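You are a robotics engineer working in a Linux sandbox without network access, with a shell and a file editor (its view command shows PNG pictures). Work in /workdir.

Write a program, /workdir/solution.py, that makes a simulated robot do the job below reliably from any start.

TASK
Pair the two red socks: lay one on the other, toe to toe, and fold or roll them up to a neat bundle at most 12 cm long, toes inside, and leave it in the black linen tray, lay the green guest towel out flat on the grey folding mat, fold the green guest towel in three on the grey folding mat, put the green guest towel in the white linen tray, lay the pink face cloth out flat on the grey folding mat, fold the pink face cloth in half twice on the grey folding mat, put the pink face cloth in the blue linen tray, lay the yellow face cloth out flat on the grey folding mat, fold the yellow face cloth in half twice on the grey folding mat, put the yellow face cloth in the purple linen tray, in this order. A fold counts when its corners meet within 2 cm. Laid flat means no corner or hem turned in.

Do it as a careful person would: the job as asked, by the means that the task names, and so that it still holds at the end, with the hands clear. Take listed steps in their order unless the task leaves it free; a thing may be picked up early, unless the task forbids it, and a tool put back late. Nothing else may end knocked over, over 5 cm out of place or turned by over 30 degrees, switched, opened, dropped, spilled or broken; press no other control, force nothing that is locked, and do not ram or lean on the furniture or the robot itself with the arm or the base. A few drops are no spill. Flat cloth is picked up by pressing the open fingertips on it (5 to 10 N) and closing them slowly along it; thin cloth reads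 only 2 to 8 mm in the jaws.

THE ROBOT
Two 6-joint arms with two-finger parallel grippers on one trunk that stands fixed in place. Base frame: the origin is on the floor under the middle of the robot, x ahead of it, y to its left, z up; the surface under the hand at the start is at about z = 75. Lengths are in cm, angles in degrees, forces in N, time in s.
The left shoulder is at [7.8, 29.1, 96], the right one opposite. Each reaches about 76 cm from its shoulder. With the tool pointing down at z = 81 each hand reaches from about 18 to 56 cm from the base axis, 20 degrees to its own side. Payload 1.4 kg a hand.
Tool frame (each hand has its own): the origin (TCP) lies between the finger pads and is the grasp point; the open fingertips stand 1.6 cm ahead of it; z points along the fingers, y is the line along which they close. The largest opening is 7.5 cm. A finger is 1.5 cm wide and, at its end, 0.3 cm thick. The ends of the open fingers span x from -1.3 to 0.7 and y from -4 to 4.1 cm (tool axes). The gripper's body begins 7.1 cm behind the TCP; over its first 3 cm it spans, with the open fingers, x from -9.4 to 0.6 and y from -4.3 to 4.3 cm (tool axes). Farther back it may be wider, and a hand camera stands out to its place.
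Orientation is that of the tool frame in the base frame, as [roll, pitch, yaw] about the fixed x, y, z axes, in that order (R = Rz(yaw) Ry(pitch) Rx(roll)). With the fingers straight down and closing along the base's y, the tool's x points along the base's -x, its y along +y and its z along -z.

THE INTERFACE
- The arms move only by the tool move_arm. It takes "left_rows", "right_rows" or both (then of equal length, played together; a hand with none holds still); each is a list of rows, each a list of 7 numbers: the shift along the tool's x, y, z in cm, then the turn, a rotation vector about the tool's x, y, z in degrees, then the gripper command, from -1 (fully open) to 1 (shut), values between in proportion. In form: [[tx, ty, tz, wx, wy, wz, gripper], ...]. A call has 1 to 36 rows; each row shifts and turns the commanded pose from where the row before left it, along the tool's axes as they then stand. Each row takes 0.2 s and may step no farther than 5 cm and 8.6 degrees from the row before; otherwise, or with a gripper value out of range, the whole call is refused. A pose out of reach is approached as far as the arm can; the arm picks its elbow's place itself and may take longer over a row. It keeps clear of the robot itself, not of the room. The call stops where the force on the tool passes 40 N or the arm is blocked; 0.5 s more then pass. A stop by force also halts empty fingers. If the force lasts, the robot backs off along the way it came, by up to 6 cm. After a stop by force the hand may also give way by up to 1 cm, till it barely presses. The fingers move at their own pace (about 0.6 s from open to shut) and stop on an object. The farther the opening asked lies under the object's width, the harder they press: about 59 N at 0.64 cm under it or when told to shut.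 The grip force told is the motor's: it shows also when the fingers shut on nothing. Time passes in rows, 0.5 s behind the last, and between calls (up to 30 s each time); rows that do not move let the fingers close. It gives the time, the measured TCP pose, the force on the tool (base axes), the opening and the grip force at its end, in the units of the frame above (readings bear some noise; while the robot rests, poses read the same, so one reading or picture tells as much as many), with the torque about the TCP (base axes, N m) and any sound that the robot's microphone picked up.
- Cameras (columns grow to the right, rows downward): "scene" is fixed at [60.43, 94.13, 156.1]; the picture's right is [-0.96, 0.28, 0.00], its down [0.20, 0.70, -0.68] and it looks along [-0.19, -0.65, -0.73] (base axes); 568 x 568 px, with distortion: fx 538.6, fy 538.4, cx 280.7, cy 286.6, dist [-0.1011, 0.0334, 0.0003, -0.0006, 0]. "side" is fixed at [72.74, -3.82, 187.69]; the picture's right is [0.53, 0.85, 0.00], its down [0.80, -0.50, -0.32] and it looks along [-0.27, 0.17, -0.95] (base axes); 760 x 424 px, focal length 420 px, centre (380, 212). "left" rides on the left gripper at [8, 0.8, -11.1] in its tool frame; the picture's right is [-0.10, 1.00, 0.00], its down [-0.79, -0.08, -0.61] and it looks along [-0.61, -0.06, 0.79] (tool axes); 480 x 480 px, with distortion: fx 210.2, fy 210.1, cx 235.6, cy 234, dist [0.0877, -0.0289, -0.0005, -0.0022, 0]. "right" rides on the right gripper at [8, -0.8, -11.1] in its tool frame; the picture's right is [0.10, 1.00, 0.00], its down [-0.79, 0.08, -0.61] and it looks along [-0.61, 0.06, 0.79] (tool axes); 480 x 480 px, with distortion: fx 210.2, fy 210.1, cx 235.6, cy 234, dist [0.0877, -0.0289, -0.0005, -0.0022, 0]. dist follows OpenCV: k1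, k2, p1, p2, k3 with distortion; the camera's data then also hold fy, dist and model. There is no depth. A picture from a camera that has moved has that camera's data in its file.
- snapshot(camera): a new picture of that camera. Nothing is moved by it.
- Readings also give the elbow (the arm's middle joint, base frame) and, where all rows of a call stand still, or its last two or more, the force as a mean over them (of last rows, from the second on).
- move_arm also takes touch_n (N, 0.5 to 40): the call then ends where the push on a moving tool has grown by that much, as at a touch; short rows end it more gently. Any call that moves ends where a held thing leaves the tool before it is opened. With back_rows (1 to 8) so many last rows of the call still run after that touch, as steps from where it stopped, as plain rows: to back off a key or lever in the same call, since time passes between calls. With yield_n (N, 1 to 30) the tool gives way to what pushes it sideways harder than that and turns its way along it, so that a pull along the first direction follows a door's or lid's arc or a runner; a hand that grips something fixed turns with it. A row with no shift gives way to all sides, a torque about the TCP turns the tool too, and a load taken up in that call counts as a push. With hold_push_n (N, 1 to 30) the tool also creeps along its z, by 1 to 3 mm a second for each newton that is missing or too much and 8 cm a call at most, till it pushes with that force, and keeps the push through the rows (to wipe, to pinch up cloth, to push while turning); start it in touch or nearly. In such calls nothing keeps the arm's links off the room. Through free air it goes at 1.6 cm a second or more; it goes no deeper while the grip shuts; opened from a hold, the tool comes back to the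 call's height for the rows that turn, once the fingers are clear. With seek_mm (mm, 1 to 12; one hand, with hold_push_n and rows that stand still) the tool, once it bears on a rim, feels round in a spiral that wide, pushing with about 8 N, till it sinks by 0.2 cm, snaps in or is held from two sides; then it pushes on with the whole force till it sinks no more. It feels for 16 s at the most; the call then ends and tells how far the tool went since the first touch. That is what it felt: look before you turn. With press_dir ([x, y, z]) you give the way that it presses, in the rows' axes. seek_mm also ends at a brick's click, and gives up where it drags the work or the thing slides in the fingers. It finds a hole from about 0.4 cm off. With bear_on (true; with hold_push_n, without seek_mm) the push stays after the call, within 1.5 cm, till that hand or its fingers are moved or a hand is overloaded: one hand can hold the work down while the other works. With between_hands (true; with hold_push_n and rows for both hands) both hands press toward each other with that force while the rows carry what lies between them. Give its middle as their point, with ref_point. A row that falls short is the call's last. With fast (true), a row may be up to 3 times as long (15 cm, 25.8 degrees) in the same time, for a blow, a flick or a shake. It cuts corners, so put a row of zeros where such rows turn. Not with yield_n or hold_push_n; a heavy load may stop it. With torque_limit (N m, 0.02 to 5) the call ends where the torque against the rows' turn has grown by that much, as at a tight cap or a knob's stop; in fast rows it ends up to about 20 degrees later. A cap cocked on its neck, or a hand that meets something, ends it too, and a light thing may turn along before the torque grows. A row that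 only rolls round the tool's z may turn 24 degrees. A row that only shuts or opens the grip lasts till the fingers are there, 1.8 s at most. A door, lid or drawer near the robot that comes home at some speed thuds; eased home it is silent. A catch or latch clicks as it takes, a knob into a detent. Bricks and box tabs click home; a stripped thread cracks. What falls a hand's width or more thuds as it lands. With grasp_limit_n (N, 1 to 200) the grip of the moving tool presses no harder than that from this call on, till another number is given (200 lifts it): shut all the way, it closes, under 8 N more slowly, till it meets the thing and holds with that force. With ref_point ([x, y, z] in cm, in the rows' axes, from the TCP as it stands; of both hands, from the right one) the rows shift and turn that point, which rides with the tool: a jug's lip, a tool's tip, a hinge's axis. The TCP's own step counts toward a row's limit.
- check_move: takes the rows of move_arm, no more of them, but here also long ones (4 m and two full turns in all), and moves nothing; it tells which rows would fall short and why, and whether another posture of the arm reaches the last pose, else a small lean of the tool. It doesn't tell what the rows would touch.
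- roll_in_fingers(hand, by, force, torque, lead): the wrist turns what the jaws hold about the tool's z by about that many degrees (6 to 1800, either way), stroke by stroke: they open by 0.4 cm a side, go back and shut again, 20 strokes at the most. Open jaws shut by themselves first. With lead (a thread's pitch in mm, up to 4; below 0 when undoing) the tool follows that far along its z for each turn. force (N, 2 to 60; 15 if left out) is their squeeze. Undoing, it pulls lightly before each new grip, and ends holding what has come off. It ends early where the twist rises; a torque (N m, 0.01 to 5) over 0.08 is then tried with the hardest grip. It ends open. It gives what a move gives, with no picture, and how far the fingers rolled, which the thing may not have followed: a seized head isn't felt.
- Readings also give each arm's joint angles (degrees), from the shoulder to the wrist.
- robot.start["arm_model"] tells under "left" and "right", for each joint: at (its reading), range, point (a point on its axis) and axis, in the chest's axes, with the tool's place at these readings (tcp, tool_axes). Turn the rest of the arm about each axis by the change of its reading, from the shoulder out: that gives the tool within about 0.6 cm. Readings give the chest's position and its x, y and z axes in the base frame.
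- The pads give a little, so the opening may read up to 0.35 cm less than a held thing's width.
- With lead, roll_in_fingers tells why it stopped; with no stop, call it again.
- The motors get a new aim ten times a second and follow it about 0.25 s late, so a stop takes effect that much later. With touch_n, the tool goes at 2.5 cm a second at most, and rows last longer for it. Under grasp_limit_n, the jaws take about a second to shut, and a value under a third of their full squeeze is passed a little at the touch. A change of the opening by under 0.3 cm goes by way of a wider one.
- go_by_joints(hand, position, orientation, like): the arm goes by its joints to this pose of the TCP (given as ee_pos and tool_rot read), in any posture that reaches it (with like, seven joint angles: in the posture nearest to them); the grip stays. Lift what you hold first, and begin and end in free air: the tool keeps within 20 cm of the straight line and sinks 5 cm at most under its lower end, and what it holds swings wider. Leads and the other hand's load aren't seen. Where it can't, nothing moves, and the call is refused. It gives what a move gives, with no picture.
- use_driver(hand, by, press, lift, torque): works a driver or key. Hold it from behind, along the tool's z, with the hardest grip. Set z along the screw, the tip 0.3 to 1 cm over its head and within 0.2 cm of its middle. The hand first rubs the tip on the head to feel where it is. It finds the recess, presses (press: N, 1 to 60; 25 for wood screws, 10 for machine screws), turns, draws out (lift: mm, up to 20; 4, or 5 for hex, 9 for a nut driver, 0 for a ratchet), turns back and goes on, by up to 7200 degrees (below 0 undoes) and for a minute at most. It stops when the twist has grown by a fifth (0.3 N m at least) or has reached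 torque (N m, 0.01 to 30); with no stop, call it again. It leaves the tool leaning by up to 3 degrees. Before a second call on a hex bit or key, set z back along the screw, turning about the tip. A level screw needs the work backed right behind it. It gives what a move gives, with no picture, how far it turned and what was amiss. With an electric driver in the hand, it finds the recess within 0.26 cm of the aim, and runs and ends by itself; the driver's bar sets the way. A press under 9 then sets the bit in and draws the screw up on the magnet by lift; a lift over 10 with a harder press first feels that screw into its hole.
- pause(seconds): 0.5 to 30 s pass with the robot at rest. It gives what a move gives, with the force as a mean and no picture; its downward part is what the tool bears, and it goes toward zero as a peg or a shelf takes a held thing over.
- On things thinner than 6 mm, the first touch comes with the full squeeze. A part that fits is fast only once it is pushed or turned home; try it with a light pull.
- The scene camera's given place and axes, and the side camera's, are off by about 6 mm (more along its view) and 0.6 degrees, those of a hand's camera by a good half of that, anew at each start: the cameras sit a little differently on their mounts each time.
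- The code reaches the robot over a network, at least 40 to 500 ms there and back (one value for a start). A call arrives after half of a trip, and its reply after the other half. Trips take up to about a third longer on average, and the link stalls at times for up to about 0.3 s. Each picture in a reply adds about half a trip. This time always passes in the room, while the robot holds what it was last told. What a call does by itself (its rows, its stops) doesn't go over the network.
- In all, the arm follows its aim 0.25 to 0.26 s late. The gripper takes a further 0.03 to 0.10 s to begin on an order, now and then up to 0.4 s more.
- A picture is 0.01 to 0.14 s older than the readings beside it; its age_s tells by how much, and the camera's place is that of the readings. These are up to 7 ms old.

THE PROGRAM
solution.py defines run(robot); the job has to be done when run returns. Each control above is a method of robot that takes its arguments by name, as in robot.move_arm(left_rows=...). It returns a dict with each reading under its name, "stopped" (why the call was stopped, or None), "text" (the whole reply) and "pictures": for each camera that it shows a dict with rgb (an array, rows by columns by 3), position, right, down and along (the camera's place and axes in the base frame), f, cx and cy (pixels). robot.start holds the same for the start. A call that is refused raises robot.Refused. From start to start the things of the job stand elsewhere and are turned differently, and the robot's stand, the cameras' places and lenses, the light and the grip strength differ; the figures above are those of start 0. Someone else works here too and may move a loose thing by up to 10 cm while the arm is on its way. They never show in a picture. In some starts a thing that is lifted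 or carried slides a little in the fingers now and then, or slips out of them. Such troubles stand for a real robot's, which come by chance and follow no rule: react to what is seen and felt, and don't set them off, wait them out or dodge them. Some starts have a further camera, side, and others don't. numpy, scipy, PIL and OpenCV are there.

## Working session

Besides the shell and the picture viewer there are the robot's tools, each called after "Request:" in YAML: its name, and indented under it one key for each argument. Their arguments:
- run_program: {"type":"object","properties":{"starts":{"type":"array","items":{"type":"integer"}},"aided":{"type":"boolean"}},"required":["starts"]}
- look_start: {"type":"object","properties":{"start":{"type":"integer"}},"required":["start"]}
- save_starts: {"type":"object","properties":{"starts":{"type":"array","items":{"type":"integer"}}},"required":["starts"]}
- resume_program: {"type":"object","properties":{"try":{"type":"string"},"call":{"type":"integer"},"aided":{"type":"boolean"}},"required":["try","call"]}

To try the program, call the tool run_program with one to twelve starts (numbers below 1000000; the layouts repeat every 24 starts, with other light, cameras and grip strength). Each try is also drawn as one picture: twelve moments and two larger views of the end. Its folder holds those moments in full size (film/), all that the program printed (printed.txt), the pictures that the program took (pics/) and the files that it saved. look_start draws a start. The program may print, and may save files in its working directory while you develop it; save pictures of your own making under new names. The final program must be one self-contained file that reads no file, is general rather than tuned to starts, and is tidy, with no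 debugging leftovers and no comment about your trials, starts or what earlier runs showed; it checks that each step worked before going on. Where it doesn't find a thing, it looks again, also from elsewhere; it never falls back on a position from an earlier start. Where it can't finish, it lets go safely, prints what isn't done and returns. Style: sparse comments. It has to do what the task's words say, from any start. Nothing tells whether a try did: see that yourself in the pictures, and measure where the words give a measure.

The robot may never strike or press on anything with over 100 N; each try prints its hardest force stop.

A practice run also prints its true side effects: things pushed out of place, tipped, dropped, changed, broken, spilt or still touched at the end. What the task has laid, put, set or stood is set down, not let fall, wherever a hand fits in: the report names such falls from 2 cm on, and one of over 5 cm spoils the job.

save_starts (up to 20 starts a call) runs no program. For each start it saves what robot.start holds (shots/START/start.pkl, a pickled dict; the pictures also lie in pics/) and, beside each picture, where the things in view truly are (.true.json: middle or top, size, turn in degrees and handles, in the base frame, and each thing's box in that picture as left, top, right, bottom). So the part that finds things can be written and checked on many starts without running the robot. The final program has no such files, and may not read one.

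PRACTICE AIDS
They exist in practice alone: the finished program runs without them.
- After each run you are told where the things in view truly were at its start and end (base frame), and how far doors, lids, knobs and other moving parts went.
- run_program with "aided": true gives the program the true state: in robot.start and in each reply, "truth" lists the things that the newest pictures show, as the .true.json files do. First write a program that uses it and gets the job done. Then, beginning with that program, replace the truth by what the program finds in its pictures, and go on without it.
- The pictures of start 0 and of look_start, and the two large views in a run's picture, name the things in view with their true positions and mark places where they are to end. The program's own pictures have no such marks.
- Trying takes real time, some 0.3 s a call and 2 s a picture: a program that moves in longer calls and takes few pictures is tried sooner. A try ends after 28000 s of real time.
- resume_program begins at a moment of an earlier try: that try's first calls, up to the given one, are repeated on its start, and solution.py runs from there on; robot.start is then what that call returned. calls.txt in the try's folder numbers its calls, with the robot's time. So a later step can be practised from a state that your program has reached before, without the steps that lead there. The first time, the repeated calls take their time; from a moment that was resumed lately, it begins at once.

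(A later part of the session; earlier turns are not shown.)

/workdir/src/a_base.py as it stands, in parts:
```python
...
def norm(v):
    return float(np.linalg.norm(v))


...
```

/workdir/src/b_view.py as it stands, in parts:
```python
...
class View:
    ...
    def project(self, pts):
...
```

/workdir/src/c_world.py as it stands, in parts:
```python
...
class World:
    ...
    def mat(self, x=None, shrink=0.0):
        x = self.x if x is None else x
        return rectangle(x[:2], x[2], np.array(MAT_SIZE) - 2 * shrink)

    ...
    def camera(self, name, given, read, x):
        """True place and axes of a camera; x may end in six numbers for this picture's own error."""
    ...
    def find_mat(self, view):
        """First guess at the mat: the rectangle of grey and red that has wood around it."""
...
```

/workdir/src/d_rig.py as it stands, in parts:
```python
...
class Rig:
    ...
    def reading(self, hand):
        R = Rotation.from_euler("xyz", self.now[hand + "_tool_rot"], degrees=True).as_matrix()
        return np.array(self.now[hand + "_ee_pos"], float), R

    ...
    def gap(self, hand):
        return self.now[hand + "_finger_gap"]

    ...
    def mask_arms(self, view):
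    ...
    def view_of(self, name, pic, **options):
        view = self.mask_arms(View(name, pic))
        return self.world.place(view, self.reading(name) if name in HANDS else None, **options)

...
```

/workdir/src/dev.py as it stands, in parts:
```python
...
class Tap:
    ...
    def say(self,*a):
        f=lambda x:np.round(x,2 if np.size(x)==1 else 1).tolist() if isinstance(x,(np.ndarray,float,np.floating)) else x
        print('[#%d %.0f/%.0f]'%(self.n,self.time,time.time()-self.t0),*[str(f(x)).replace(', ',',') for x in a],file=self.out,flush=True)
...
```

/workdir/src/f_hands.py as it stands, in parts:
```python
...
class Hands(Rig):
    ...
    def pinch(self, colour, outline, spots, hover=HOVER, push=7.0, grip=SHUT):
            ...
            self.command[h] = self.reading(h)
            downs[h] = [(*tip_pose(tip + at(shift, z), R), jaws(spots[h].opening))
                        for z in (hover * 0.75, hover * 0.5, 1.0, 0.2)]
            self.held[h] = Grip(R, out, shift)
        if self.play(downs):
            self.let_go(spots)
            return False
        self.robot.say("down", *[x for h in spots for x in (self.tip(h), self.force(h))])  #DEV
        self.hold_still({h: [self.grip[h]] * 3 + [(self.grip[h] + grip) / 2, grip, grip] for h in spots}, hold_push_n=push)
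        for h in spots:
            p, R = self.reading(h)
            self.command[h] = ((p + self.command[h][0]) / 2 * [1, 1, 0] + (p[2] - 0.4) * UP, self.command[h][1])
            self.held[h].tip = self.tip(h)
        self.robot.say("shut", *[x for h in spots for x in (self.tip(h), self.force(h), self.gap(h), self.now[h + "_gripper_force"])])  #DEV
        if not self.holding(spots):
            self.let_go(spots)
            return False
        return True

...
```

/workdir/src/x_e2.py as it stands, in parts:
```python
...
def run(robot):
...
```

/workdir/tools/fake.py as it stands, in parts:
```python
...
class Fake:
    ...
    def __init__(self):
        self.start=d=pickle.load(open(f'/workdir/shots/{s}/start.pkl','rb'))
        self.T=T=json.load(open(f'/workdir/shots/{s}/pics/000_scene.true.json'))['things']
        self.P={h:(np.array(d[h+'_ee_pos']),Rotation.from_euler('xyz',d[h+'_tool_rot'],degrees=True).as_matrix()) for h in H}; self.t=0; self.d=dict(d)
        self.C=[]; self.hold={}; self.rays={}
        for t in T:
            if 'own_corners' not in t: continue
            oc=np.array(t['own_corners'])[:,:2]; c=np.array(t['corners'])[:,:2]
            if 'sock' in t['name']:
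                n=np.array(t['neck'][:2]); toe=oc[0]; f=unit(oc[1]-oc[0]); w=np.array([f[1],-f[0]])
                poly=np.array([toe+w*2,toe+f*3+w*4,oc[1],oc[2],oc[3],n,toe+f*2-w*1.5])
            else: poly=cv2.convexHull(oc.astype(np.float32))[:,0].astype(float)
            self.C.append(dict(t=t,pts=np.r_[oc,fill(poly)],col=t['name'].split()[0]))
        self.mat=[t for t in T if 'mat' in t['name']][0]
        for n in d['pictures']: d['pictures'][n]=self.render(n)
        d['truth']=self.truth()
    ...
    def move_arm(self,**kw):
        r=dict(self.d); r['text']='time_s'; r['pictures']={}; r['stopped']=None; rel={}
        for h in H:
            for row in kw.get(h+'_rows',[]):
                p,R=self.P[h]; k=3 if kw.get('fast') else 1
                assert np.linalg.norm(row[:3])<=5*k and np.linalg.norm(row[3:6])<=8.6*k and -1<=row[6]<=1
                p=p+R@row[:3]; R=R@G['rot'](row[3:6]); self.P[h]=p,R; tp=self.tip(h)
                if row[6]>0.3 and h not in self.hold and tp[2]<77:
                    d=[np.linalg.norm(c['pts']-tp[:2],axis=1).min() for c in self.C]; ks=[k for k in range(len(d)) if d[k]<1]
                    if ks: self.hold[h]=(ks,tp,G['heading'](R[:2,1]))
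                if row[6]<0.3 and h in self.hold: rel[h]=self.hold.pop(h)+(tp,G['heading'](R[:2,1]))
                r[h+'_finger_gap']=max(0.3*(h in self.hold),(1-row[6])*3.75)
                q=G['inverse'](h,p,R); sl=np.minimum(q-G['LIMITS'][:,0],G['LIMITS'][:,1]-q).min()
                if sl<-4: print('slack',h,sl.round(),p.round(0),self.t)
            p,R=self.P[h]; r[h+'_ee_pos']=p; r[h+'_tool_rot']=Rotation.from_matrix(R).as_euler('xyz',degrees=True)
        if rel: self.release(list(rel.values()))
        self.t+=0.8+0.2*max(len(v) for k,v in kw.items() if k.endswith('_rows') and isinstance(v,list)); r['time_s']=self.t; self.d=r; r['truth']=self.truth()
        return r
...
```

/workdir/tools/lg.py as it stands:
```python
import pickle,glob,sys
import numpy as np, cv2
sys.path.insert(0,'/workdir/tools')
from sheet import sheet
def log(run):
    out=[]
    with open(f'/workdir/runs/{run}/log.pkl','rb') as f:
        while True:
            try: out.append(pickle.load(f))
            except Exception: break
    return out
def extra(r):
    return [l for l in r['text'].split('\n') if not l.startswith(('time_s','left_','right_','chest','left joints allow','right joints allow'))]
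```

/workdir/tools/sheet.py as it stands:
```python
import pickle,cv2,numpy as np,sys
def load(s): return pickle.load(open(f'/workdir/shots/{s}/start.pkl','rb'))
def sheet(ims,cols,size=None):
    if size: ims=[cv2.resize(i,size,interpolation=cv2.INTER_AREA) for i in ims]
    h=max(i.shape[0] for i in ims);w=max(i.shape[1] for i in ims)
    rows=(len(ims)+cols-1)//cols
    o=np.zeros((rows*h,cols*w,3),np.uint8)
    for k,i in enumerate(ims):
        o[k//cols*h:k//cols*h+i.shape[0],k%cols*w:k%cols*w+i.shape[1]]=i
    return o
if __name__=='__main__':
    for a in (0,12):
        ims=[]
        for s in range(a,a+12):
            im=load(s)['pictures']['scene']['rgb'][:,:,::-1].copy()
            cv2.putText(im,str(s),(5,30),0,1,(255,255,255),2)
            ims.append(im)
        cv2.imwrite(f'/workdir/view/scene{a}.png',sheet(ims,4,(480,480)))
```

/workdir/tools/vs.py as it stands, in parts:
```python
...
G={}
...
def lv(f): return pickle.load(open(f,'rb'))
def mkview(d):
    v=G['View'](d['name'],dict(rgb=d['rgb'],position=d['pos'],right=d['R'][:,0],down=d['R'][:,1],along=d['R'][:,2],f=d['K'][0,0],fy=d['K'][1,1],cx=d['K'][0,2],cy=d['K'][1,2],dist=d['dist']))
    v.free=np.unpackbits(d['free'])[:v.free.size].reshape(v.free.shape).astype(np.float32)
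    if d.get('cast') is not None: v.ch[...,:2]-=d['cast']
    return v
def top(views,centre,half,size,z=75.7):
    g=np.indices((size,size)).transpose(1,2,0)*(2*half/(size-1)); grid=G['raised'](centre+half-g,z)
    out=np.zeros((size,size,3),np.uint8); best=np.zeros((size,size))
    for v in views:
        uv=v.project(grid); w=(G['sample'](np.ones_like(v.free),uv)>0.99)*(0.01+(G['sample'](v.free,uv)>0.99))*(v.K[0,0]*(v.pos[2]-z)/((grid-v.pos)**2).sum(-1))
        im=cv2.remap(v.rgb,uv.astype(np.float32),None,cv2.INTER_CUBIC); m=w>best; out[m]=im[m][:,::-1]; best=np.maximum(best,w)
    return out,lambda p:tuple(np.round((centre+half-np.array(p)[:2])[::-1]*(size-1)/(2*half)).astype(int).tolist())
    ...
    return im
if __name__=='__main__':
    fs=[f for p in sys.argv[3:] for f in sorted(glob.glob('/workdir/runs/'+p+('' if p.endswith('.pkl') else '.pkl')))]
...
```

```bash
cd /workdir; cat > tools/replay.py <<'E'
"""replays a run's pictures through the calibration"""
import sys,glob,pickle,json,numpy as np,cv2,copy,os
sys.path.insert(0,'/workdir/tools')
from lg import log
from vs import G
class R0: pass
def picture(run,n,cam):
    f=f'/workdir/runs/{run}/pics/{n:03d}_{cam}'
    if not os.path.exists(f+'.png'): return None
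    d=json.load(open(f+'.json')); d['rgb']=cv2.imread(f+'.png')[:,:,::-1]; return d
def steps(run):
    s=int(run.split('start')[1]); L=log(run); now=None
    for i,(n,kw,r,t) in enumerate(L):
        if n!='snapshot': now=r; last=kw
        else: yield i+1,kw['camera'],now,(last if now else None),picture(run,i+1,kw['camera']),r
E
cat runs/007_start2/pics/049_right.json | cut -c1-700; ls runs/007_start2/pics | head -12 | tr '\n' ' '; head -5 runs/007_start2/calls.txt | cut -c1-200; for i in 043 045 049 051 056 058; do grep -o '"age_s": [0-9.]*' runs/007_start2/pics/${i}_right.json; done
```

```text
000_left.json 000_left.png 000_right.json 000_right.png 000_scene.json 000_scene.png 000_side.json 000_side.png 002_right.json 002_right.png 004_right.json 004_right.png 1 2.3 s move_arm
2 2.6 s snapshot
3 4.1 s move_arm
4 4.3 s snapshot
5 7.1 s move_armcat: runs/007_start2/pics/049_right.json: No such file or directory
grep: runs/007_start2/pics/043_right.json: No such file or directory
grep: runs/007_start2/pics/045_right.json: No such file or directory
grep: runs/007_start2/pics/049_right.json: No such file or directory
grep: runs/007_start2/pics/051_right.json: No such file or directory
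grep: runs/007_start2/pics/056_right.json: No such file or directory
grep: runs/007_start2/pics/058_right.json: No such file or directory
```

```bash
cd /workdir; ls runs/007_start2/pics/*.png | xargs -n1 basename | tr '\n' ' ' | cut -c1-900; echo; cat runs/007_start2/pics/041_left.json | tr -d ' \n' | cut -c1-600; echo; sed -n '40,52p' runs/007_start2/calls.txt | tr '\n' ';'
```

```text
000_left.png 000_right.png 000_scene.png 000_side.png 002_right.png 004_right.png 007_left.png 008_right.png 016_right.png 018_right.png 024_right.png 027_right.png 030_right.png 035_right.png 038_right.png 041_left.png 046_left.png 049_left.png 050_scene.png 052_right.png 054_right.png 059_right.png 061_right.png 068_right.png 070_right.png 078_right.png 081_left.png 082_right.png 092_right.png 095_left.png 096_right.png 106_right.png 108_right.png 112_left.png 113_right.png 123_right.png 125_right.png 127_left.png 128_right.png 138_scene.png 140_right.png 142_right.png 149_right.png 151_right.png 153_left.png 154_right.png 164_right.png 166_right.png 168_left.png 169_right.png 178_right.png 180_right.png 182_left.png 

{"position":[20.48,1.09,93.34],"right":[0.0725,0.997,-0.0264],"down":[0.7852,-0.0408,0.6178],"along":[0.6149,-0.0656,-0.7858],"f":210.2,"cx":235.6,"cy":234.0,"fy":210.1,"dist":[0.0877,-0.0289,-0.0005,-0.0022,0],"model":"radial","age_s":0.029}

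40 65.0 s snapshot;41 65.6 s snapshot;42 67.8 s move_arm;43 68.0 s snapshot;44 69.9 s move_arm;45 70.1 s snapshot;46 71.7 s move_arm;47 73.2 s move_arm;48 74.6 s move_arm;49 74.8 s snapshot;50 76.3 s move_arm;51 76.5 s snapshot;52 78.2 s move_arm;
```

```bash
cd /workdir; cat > tools/replay.py <<'E'
"""replays a run's pictures through the calibration"""
import sys,glob,pickle,json,numpy as np,cv2,copy,os
sys.path.insert(0,'/workdir/tools')
from lg import log
from vs import G
def picture(f):
    d=json.load(open(f[:-4]+'.json')); d['rgb']=cv2.imread(f)[:,:,::-1]; return d
class Stub:
    def __init__(s,run):
        s.start=pickle.load(open('/workdir/shots/%s/start.pkl'%run.split('start')[1],'rb'))
        s.start['pictures']={c:picture(f'/workdir/runs/{run}/pics/000_{c}.png') for c in ('scene','left','right')}
def begin(run):
    rig=G['Rig'](Stub(run)); d=rig.now
    rig.world.find_mat(rig.mask_arms(G['View']('scene',d['pictures']['scene'])))
    for c in ('scene','left','right'): rig.view_of(c,d['pictures'][c],tips=c!='scene')
    return rig
def steps(run,rig):
    fs=iter(sorted([f for f in glob.glob(f'/workdir/runs/{run}/pics/*.png') if not os.path.basename(f).startswith('000')],key=lambda f:int(os.path.basename(f).split('_')[0]))); moves=[]
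    for i,(n,kw,r,t) in enumerate(log(run)):
        if n!='snapshot': rig.now=r; moves.append((kw,r))
        else:
            f=next(fs); assert kw['camera'] in f
            yield i+1,kw['camera'],picture(f),moves,r
E
cat > /tmp/a.py <<'E'
import sys; sys.path.insert(0,'/workdir/tools')
from replay import *
from scipy import optimize
np.set_printoptions(precision=1,suppress=True,linewidth=200)
rot,raised,sample=G['rot'],G['raised'],G['sample']
def wide(v,w):
    # coarse search of the camera's turn about the TCP-ish point that best puts grey inside and wood outside the mat's outline
    kind,_=G['nearest_tint'](v.ch); img=cv2.GaussianBlur((((kind==0)&(v.ch[...,2]>3.5))*1.0-(kind==1)).astype(np.float32)*v.free,(0,0),1.5)
    ring=lambda s:raised(np.linspace(w.mat(shrink=s),np.roll(w.mat(shrink=s),-1,0),40).reshape(-1,2),75.3)
    I,O=ring(0.6),ring(-0.6); R0=v.R.copy(); best=[]
    def sc(r):
        v.R=R0@rot(r); a,b=sample(img,v.project(I)),sample(img,v.project(O)); return -(np.clip(a,0,1)*np.clip(-b,0,1)).sum()+0.02*np.dot(r,r)
    g=[(a,b,0) for a in np.arange(-12,12.1,1) for b in np.arange(-6,6.1,1)]; r=min(g,key=sc); r=optimize.minimize(sc,r,method='Nelder-Mead',options=dict(initial_simplex=np.r_[[r],r+np.eye(3)],xatol=0.1,fatol=0.1)).x
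    s=-sc(r); v.R=R0; return r,s
rows=[]
for s in map(int,sys.argv[1:]):
    run=f'007_start{s}'; rig=begin(run); cnt={'left':0,'right':0}
    for n,c,pic,moves,r in steps(run,rig):
        if c=='scene': continue
        v=rig.mask_arms(G['View'](c,pic)); w=rig.world; v.pos,v.R=w.camera(c,(v.pos,v.R),rig.reading(c),w.x); v.ch[...,:2]-=w.cast[c]
        e,sc=wide(v,w); q=np.array(rig.now[c+'_joint angles'])[[0,1,3,4,5,6]]
        prev=[m for m in moves if c+'_rows' in m[0]]; qp=np.array(prev[-2][1][c+'_joint angles'])[[0,1,3,4,5,6]] if len(prev)>1 else q
        rows.append((s,n,c=='left',sc,*e,pic['age_s'],bool(prev and prev[-1][0].get('fast')),prev and prev[-1] is moves[-1],*q,*(q-qp),rig.reading(c)[0][2]))
        cnt[c]+=1; rig.view_of(c,pic,tips=cnt[c]<3 and rig.gap(c)>7.3)
np.save('/tmp/rows%s.npy'%sys.argv[1],np.array([[float(x or 0) for x in r] for r in rows]))
E
export OMP_NUM_THREADS=1 OPENBLAS_NUM_THREADS=1; (python3 /tmp/a.py 2 0 1 4 5 6 & python3 /tmp/a.py 7 8 12 13 15 17; wait) 2>&1 | tail -5
python3 - <<'E'
import numpy as np
np.set_printoptions(precision=1,suppress=True,linewidth=200)
R=np.r_[np.load('/tmp/rows2.npy'),np.load('/tmp/rows7.npy')]; g=R[R[:,3]>8]
print(len(R),len(g),'abs pct',np.percentile(np.abs(g[:,4:7]),[50,90,98],axis=0))
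for r in g[np.abs(g[:,4:6]).max(1)>2.0]: print(r[:3].astype(int),r[3:7],'age',r[7].round(2),r[8:10],r[10:16].round(),r[16:22].round(),r[22].round())
E
```

```text
653 611 abs pct [[0.2 0.3 0.2]
 [1.1 1.  1. ]
 [5.5 1.9 1.8]]
[ 2 45  0] [23.6 15.5  4.8  3.1] age 0.05 [1. 1.] [-3. 76. 19. 74. 88. -6.] [  3.  43. -27.  -6.  -8. -30.] 82.0
[ 2 49  0] [25.8 -6.7  1.9  0.7] age 0.03 [1. 1.] [-18.  31.  51.  76.  82. -15.] [-15. -29.  22.  10.  -5. -10.] 104.0
[ 2 56  0] [30.2 -9.1  0.3  0.4] age 0.02 [1. 1.] [-12.  31.  56.  76.  89.   4.] [  9. -47.  31.   2.   4.  39.] 101.0
[ 2 58  0] [27.4  2.2  0.1 -0.2] age 0.03 [1. 1.] [-5. 68. 35. 70. 88. 35.] [  7.  37. -21.  -6.  -0.  31.] 82.0
[0 7 0] [ 9.7 -4.9  1.6 -1.8] age 0.09 [1. 1.] [ 38.  20. 128.  39.  78.  66.] [ 93.  22.  19. -35. -13.  64.] 81.0
[ 1 57  0] [26.9 -3.1 -0.7 -1.7] age 0.11 [1. 1.] [ 27.  25. 115.  40.  91.  31.] [ 82.  25.   9. -34.  -1.  31.] 81.0
[  1 101   1] [ 16.3 -12.5   5.1  -2. ] age 0.12 [0. 1.] [ 42.  26. 125.  33.  64. -45.] [ 14.  -9.  18.  11. -10.  11.] 78.0
[  4 141   0] [15.7  3.8 -0.8  1.5] age 0.14 [1. 1.] [ 12.  34. 107.  52.  83.  20.] [-34.  27.  25. -29. -14. -21.] 80.0
[ 6 15  1] [28.8  0.1  2.7  0. ] age 0.04 [1. 1.] [61. 56. 66. 70. 82. 27.] [ 14.  48. -23.  -8. -10. -20.] 81.0
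[ 6 48  0] [23.3 -8.1 -0.2  2. ] age 0.03 [1. 1.] [ 28.  67.  43.  49.  64. -42.] [ 86.  68. -65. -26. -22. -42.] 80.0
[ 6 94  1] [23.4  5.6 -1.   0.2] age 0.05 [1. 1.] [ 62.  70.  39.  34.  76. -18.] [118.  71. -69. -38. -13. -17.] 81.0
[  6 102   1] [34.8  4.  -0.9 -0.6] age 0.03 [1. 1.] [ 58.  69.  42.  42.  61. -44.] [112.  69. -67. -27. -28. -44.] 80.0
[  6 110   1] [19.5  4.6 -0.7  0.6] age 0.02 [1. 1.] [ 62.  67.  50.  22.  77. -14.] [120.  68. -60. -47. -12. -12.] 79.0
[  6 118   1] [23.7  3.7 -1.6  0.2] age 0.04 [1. 1.] [ 61.  75.  29.  41.  74. -20.] [116.  77. -78. -33. -16. -20.] 81.0
[  7 153   1] [15.9 -2.2  1.5  0.9] age 0.02 [1. 1.] [37. 38. 93. 46. 89.  7.] [ 92.  38. -13. -25.  -1.   5.] 81.0
[ 8 13  0] [ 21.9 -11.5   6.4  -0.2] age 0.11 [1. 1.] [ -0.   9. 139.  42.  87.  35.] [-25.   5.  36. -35.  -3. -38.] 82.0
[ 8 49  0] [57.3  5.1 -1.7 -0.1] age 0.1 [1. 1.] [42. 13. 83. 79. 98. 45.] [ -6. -56.  53.  -5.   8.  -7.] 100.0
[ 8 59  0] [54.   4.2 -1.5  0.5] age 0.12 [1. 1.] [42. 11. 85. 78. 98. 45.] [ -6. -55.  49.  -3.   8.  -6.] 101.0
[  8 192   0] [30.4 -3.8 -5.8 -0.2] age 0.12 [1. 1.] [43. 14. 82. 79. 99. 46.] [ -6. -55.  49.  -4.   8.  -6.] 101.0
[12 56  0] [38.3 -2.2  0.4  0.8] age 0.03 [1. 1.] [ 38.  25. 119.  43.  77.  61.] [ 94.  28.  10. -30. -12.  58.] 81.0
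[ 12 105   1] [25.3 -8.4  1.6  0.5] age 0.03 [1. 1.] [44. 66. 42. 75. 88. 45.] [ 18.  25. -10.  -4.  -2.  34.] 81.0
[13 52  1] [17.9  2.   0.8 -0.2] age 0.1 [1. 1.] [ 62.  71.  36.  42.  70. -28.] [116.  71. -71. -32. -20. -30.] 81.0
[13 64  0] [23.  -2.3  1.5 -1.3] age 0.09 [1. 1.] [ 38.  53.  65.  58.  86. -28.] [-24.  34.  -9. -22. -19. -89.] 81.0
[ 13 119   0] [20.5 -7.4 -1.4 -1.3] age 0.1 [1. 1.] [ 11.  58.  21.  86.  83. -18.] [ 65.  59. -88.  12.  -6. -19.] 96.0
[ 13 121   0] [42.8  3.6  1.   1. ] age 0.12 [1. 1.] [  2.  37.  58.  76.  83. -27.] [ -9. -21.  37. -10.   0.  -9.] 97.0
[ 13 123   0] [19.5 -4.5 -0.2  1.8] age 0.11 [1. 1.] [ 3. 72. 32. 79. 89.  6.] [  1.  35. -26.   4.   5.  33.] 80.0
[ 13 128   0] [35.4 10.8  0.6  1.2] age 0.11 [1. 1.] [13. 24. 61. 76. 89. -1.] [ 11. -49.  39.  -3.  -0.  -7.] 104.0
[ 15 173   1] [20.9 -8.   0.5 -0.7] age 0.03 [1. 1.] [  7.  45.  86.  49.  78. 102.] [-26.  25.  18. -29. -19.  86.] 80.0
[17 68  0] [22.3 -7.2  2.9 -1.8] age 0.06 [1. 1.] [-28.  19. 126.  36.  89. -18.] [-34.  29.  25. -43.  -1. -22.] 81.0
[17 91  1] [15.9 -6.9 -6.9 -0.5] age 0.05 [1. 1.] [41. 66. 41. 54. 85. -5.] [ 98.  69. -66. -22.  -2.  -6.] 81.0
[ 17 101   1] [11.3  1.5 -2.2  0.7] age 0.04 [1. 1.] [ 55.  43.  86.  52.  86. 101.] [111.  44. -24. -21.  -0.  99.] 81.0
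[ 17 114   1] [11.8  1.6 -3.8  1.7] age 0.05 [1. 1.] [57. 44. 83. 54. 86. 97.] [114.  47. -25. -20.  -0.  95.] 81.0
[ 17 176   0] [15.7  2.  -4.6 -0. ] age 0.02 [0. 1.] [ 34.  65.  51.  73. 110.  35.] [ 45.  21. -41.  28.  20.  48.] 79.0
```

```bash
cd /workdir; grep -h "SOCKS\|paired" runs/007_start{0,1,2,4,5,6,7,8,12,13,15,17}/say.txt | cut -d']' -f2- | tr -d "'" | paste - - | cut -c1-200; GAM=1 PLAIN=1 TOP=16 python3 tools/vs.py 11 170 $(for s in 0 1 2 4 5 6 7 8 12 13 15 17; do echo "007_start$s/v/*red"; done)
```

```text
 SOCKS {bite: 2.6,opening: 4.2,folds: 2,arc: 0.9,lift: soft,swap: 1}	 paired 1.05 [[-1.1,-2.7],[1.1,-0.1],[0.4,1.2],[-1.1,0.4],[-0.2,0.5]]
 SOCKS {bite: 2.6,opening: 4.2,folds: 2,arc: 0.6,lift: soft,swap: 1}	 paired 1.17 [[-2.2,-1.5],[-0.4,0.8],[-0.4,1.6],[-1.5,1.4],[-1.4,1.3]]
 SOCKS {bite: 2.6,opening: 4.2,folds: 2,arc: 0.6,lift: edge,swap: 0}	 paired 1.11 [[2.3,2.0],[0.8,0.4],[-0.8,-0.9],[0.8,-1.4],[1.4,-0.3]]
 SOCKS {bite: 2.6,opening: 3.4,folds: 3,arc: 0.6,lift: across,swap: 1}	 paired 1.26 [[-2.1,-3.1],[-1.1,0.2],[-1.5,1.1],[-2.4,0.8],[-2.1,0.8]]
 SOCKS {bite: 2.6,opening: 4.2,folds: 2,arc: 0.6,lift: soft,swap: 1}	 paired 1.18 [[-1.8,-2.0],[-2.0,0.8],[0.1,1.9],[-1.3,1.5],[-2.5,1.0]]
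 SOCKS {bite: 2.6,opening: 4.2,folds: 2,arc: 0.6,lift: edge,swap: 0}	 paired 1.04 [[1.5,2.3],[-0.5,0.4],[0.1,-1.1],[1.7,-0.4],[0.6,0.1]]
 SOCKS {bite: 2.0,opening: 3.4,folds: 2,arc: 0.9,lift: soft,swap: 0}	 paired 1.14 [[2.0,1.1],[1.0,0.4],[-0.2,-1.0],[0.8,-1.1],[1.7,-0.3]]
 SOCKS {bite: 2.6,opening: 3.4,folds: 2,arc: 0.9,lift: across,swap: 0}	 paired 1.04 [[1.0,1.4],[-0.8,0.3],[0.4,-1.4],[1.6,-0.4],[-0.4,0.1]]
 SOCKS {bite: 2.0,opening: 3.4,folds: 2,arc: 0.9,lift: across,swap: 0}	 paired 1.11 [[1.3,1.5],[0.4,0.3],[-0.6,-0.7],[0.3,-0.9],[1.0,-0.2]]
 SOCKS {bite: 2.6,opening: 4.2,folds: 3,arc: 0.6,lift: soft,swap: 0}	 paired 1.03 [[1.1,1.9],[-1.4,0.4],[-0.1,-0.8],[1.1,-0.2],[-0.5,0.1]]
 SOCKS {bite: 2.0,opening: 4.2,folds: 3,arc: 0.6,lift: soft,swap: 0}	 paired 1.07 [[1.0,0.8],[-0.2,0.3],[-0.8,-0.4],[0.3,-0.5],[0.7,-0.4]]
 SOCKS {bite: 2.6,opening: 3.4,folds: 2,arc: 0.9,lift: edge,swap: 0}	 paired 1.06 [[1.8,2.0],[0.0,0.3],[-0.1,-1.9],[0.9,-1.1],[0.8,-0.2]]
63
```

View /workdir/view/a.png

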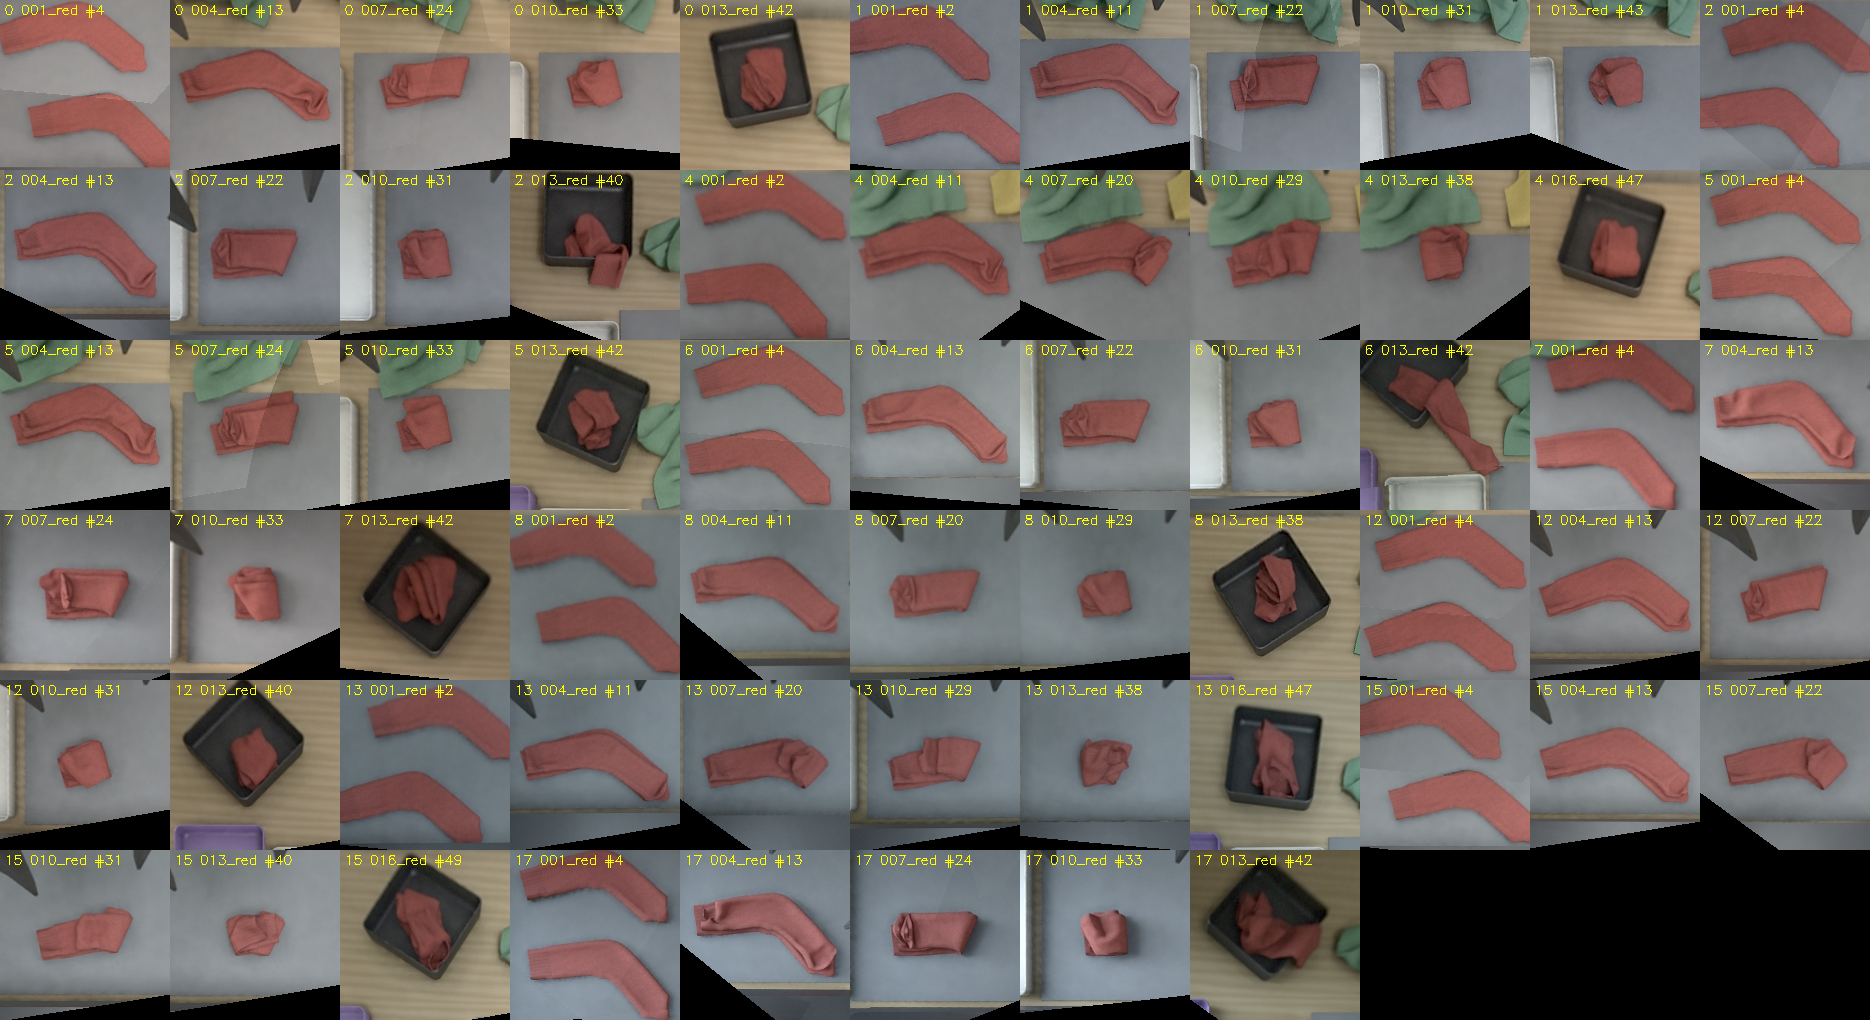

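```bash
cd /workdir; cat > /tmp/sel.py <<'E'
import sys,glob,os,pickle,cv2
sys.path.insert(0,'/workdir/tools')
from vs import *
fs=[f for s in sys.argv[4:] for f in sorted(glob.glob(f'/workdir/runs/{s}/v/*.pkl')) if f.split('_')[-1][:-4] in('green','pink','yellow')]
cv2.imwrite('/workdir/view/a.png',sheet([pic(f,int(sys.argv[2]),float(sys.argv[3])) for f in fs],int(sys.argv[1]))); print(len(fs))
E
cp /tmp/sel.py tools/sel.py; python3 tools/sel.py 10 195 24 007_start{1,4,5,7,8}
```

```text
61
```

View /workdir/view/a.png

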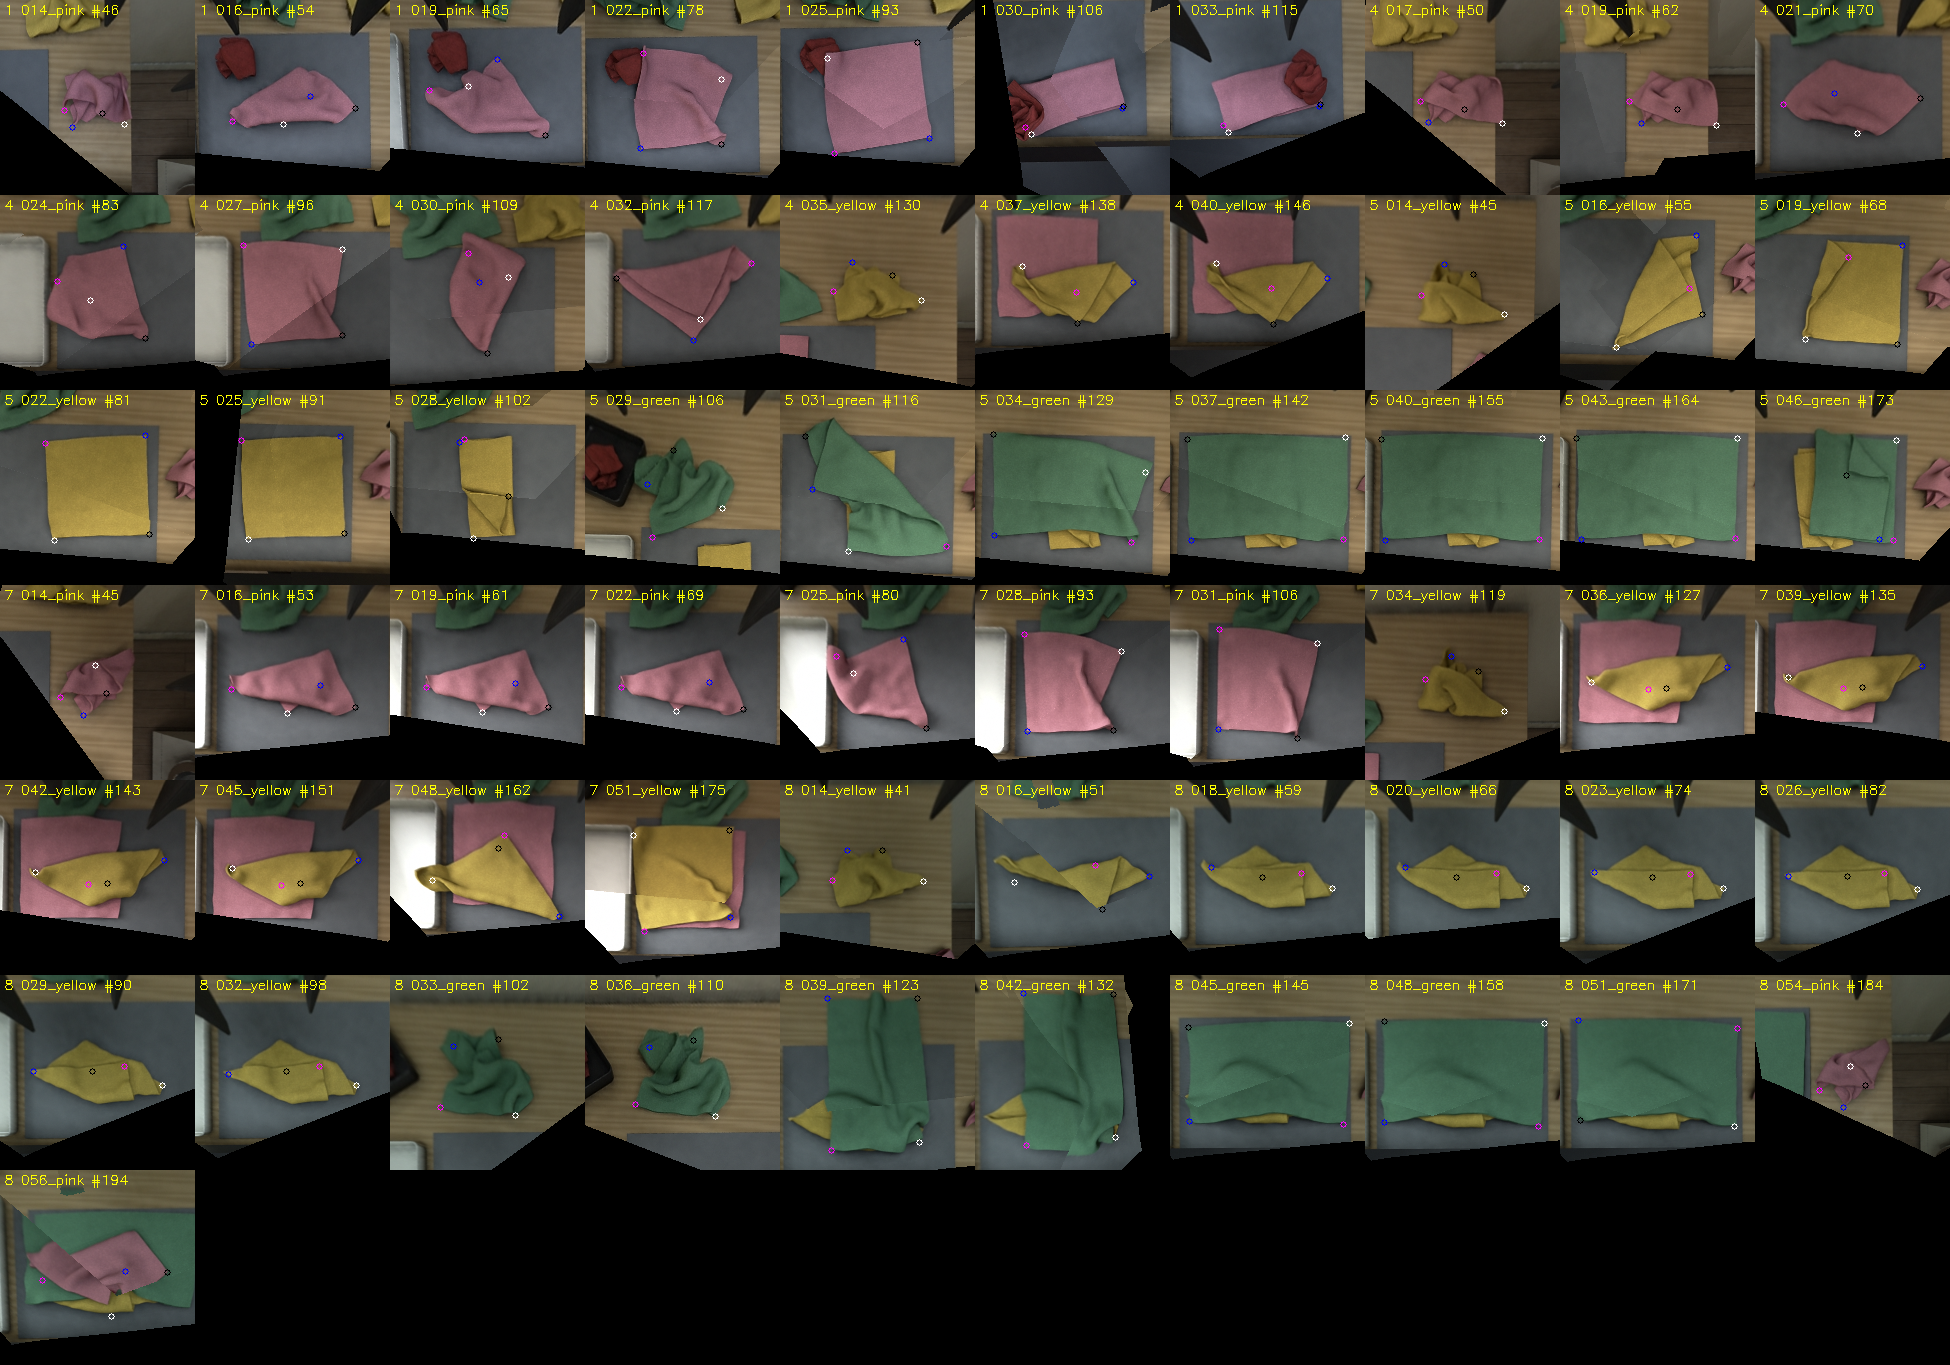

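```bash
cd /workdir; cat > tools/pinches.py <<'E'
import sys,glob,os,pickle,cv2,re,numpy as np
sys.path.insert(0,'/workdir/tools')
from vs import *
from lg import log
from scipy.spatial.transform import Rotation
def pinches(run):
    L=log(run); say=open(f'/workdir/runs/{run}/say.txt').read().split('\n'); closes={}
    for f in glob.glob(f'/workdir/runs/{run}/v/*close.pkl'): d=lv(f); closes[d['n']]=(f,d['views'][0]['name'])
    for i,(n,kw,r,t) in enumerate(L):
        if 'hold_push_n' not in kw: continue
        dn=[l for l in say if l.startswith(f'[#{i} ') and '] down' in l]; sh=[l for l in say if l.startswith(f'[#{i+1} ') and '] shut' in l]
        if not sh or not dn: continue
        hs=[k[:-5] for k in kw if k.endswith('_rows')]
        A=[np.array(eval(x)) for x in re.findall(r'\[[-0-9.,]+\]',dn[0])]; B=[np.array(eval(x)) for x in re.findall(r'\[[-0-9.,]+\]',sh[0])]
        for j,h in enumerate(hs):
            c=[closes[k][0] for k in sorted(closes) if k<=i and closes[k][1]==h][-1]; R=Rotation.from_euler('xyz',r[h+'_tool_rot'],degrees=True).as_matrix()
            yield dict(run=run,n=i+1,h=h,file=c,down=A[2*j],fdown=A[2*j+1],shut=B[2*j],gap=r[h+'_finger_gap'],gf=r[h+'_gripper_force'],R=R,open=L[i-1][2][h+'_finger_gap'],dt=r['time_s']-L[i-1][2]['time_s'])
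def draw(p,size=240,half=6):
    d=lv(p['file']); im,px=top([mkview(d['views'][0])],p['down'][:2],half,size); im=(255*(im/255.)**0.6).astype(np.uint8); y=p['R'][:,1]; x=np.array([-y[1],y[0],0])*0.5
    for s in (1,-1): c=p['down']+s*y*p['open']/2; cv2.line(im,px(c-x),px(c+x),(255,0,0),2)
    cv2.line(im,px(p['shut']-x),px(p['shut']+x),(0,0,255),1)
    cv2.putText(im,'%s #%d g%.2f f%.0f t%.0f tilt%.0f'%(p['run'].split('start')[1],p['n'],p['gap'],p['gf'],p['dt'],np.degrees(np.arcsin(y[2]))),(2,12),0,0.4,(0,255,255),1); return im
if __name__=='__main__':
    P=[p for r in sorted(glob.glob(f'/workdir/runs/{sys.argv[1]}_start*')) for p in pinches(os.path.basename(r))]
    bad=[p for p in P if p['gap']<0.09]; print(len(P),len(bad))
    a=np.array([(p['gap'],p['gf'],p['dt'],p['fdown'][2],np.linalg.norm((p['shut']-p['down'])[:2])) for p in P]); np.set_printoptions(precision=2,suppress=True)
    print('gap gf dt fdown slide'); print(np.percentile(a[a[:,0]>=0.09],[5,25,50,75,95],axis=0)); print(np.percentile(a[a[:,0]<0.09],[5,25,50,75,95],axis=0))
    cv2.imwrite('/workdir/view/a.png',sheet([draw(p) for p in bad[:32]],8))
E
python3 tools/pinches.py 007
```

```text
278 29
gap gf dt fdown slide
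[[ 0.18  8.38  2.3   0.98  0.28]
 [ 0.24 31.6   2.6   4.5   0.51]
 [ 0.29 45.8   2.9   7.8   0.67]
 [ 0.36 54.9   7.   12.    0.81]
 [ 0.88 59.3   7.5  21.78  1.05]]
[[ 0.    1.9   2.38  0.94  0.16]
 [ 0.    9.2   2.6   4.4   0.36]
 [ 0.   31.3   6.8   9.6   0.42]
 [ 0.01 42.    7.1  13.    0.58]
 [ 0.02 44.66  7.2  17.94  0.99]]
```

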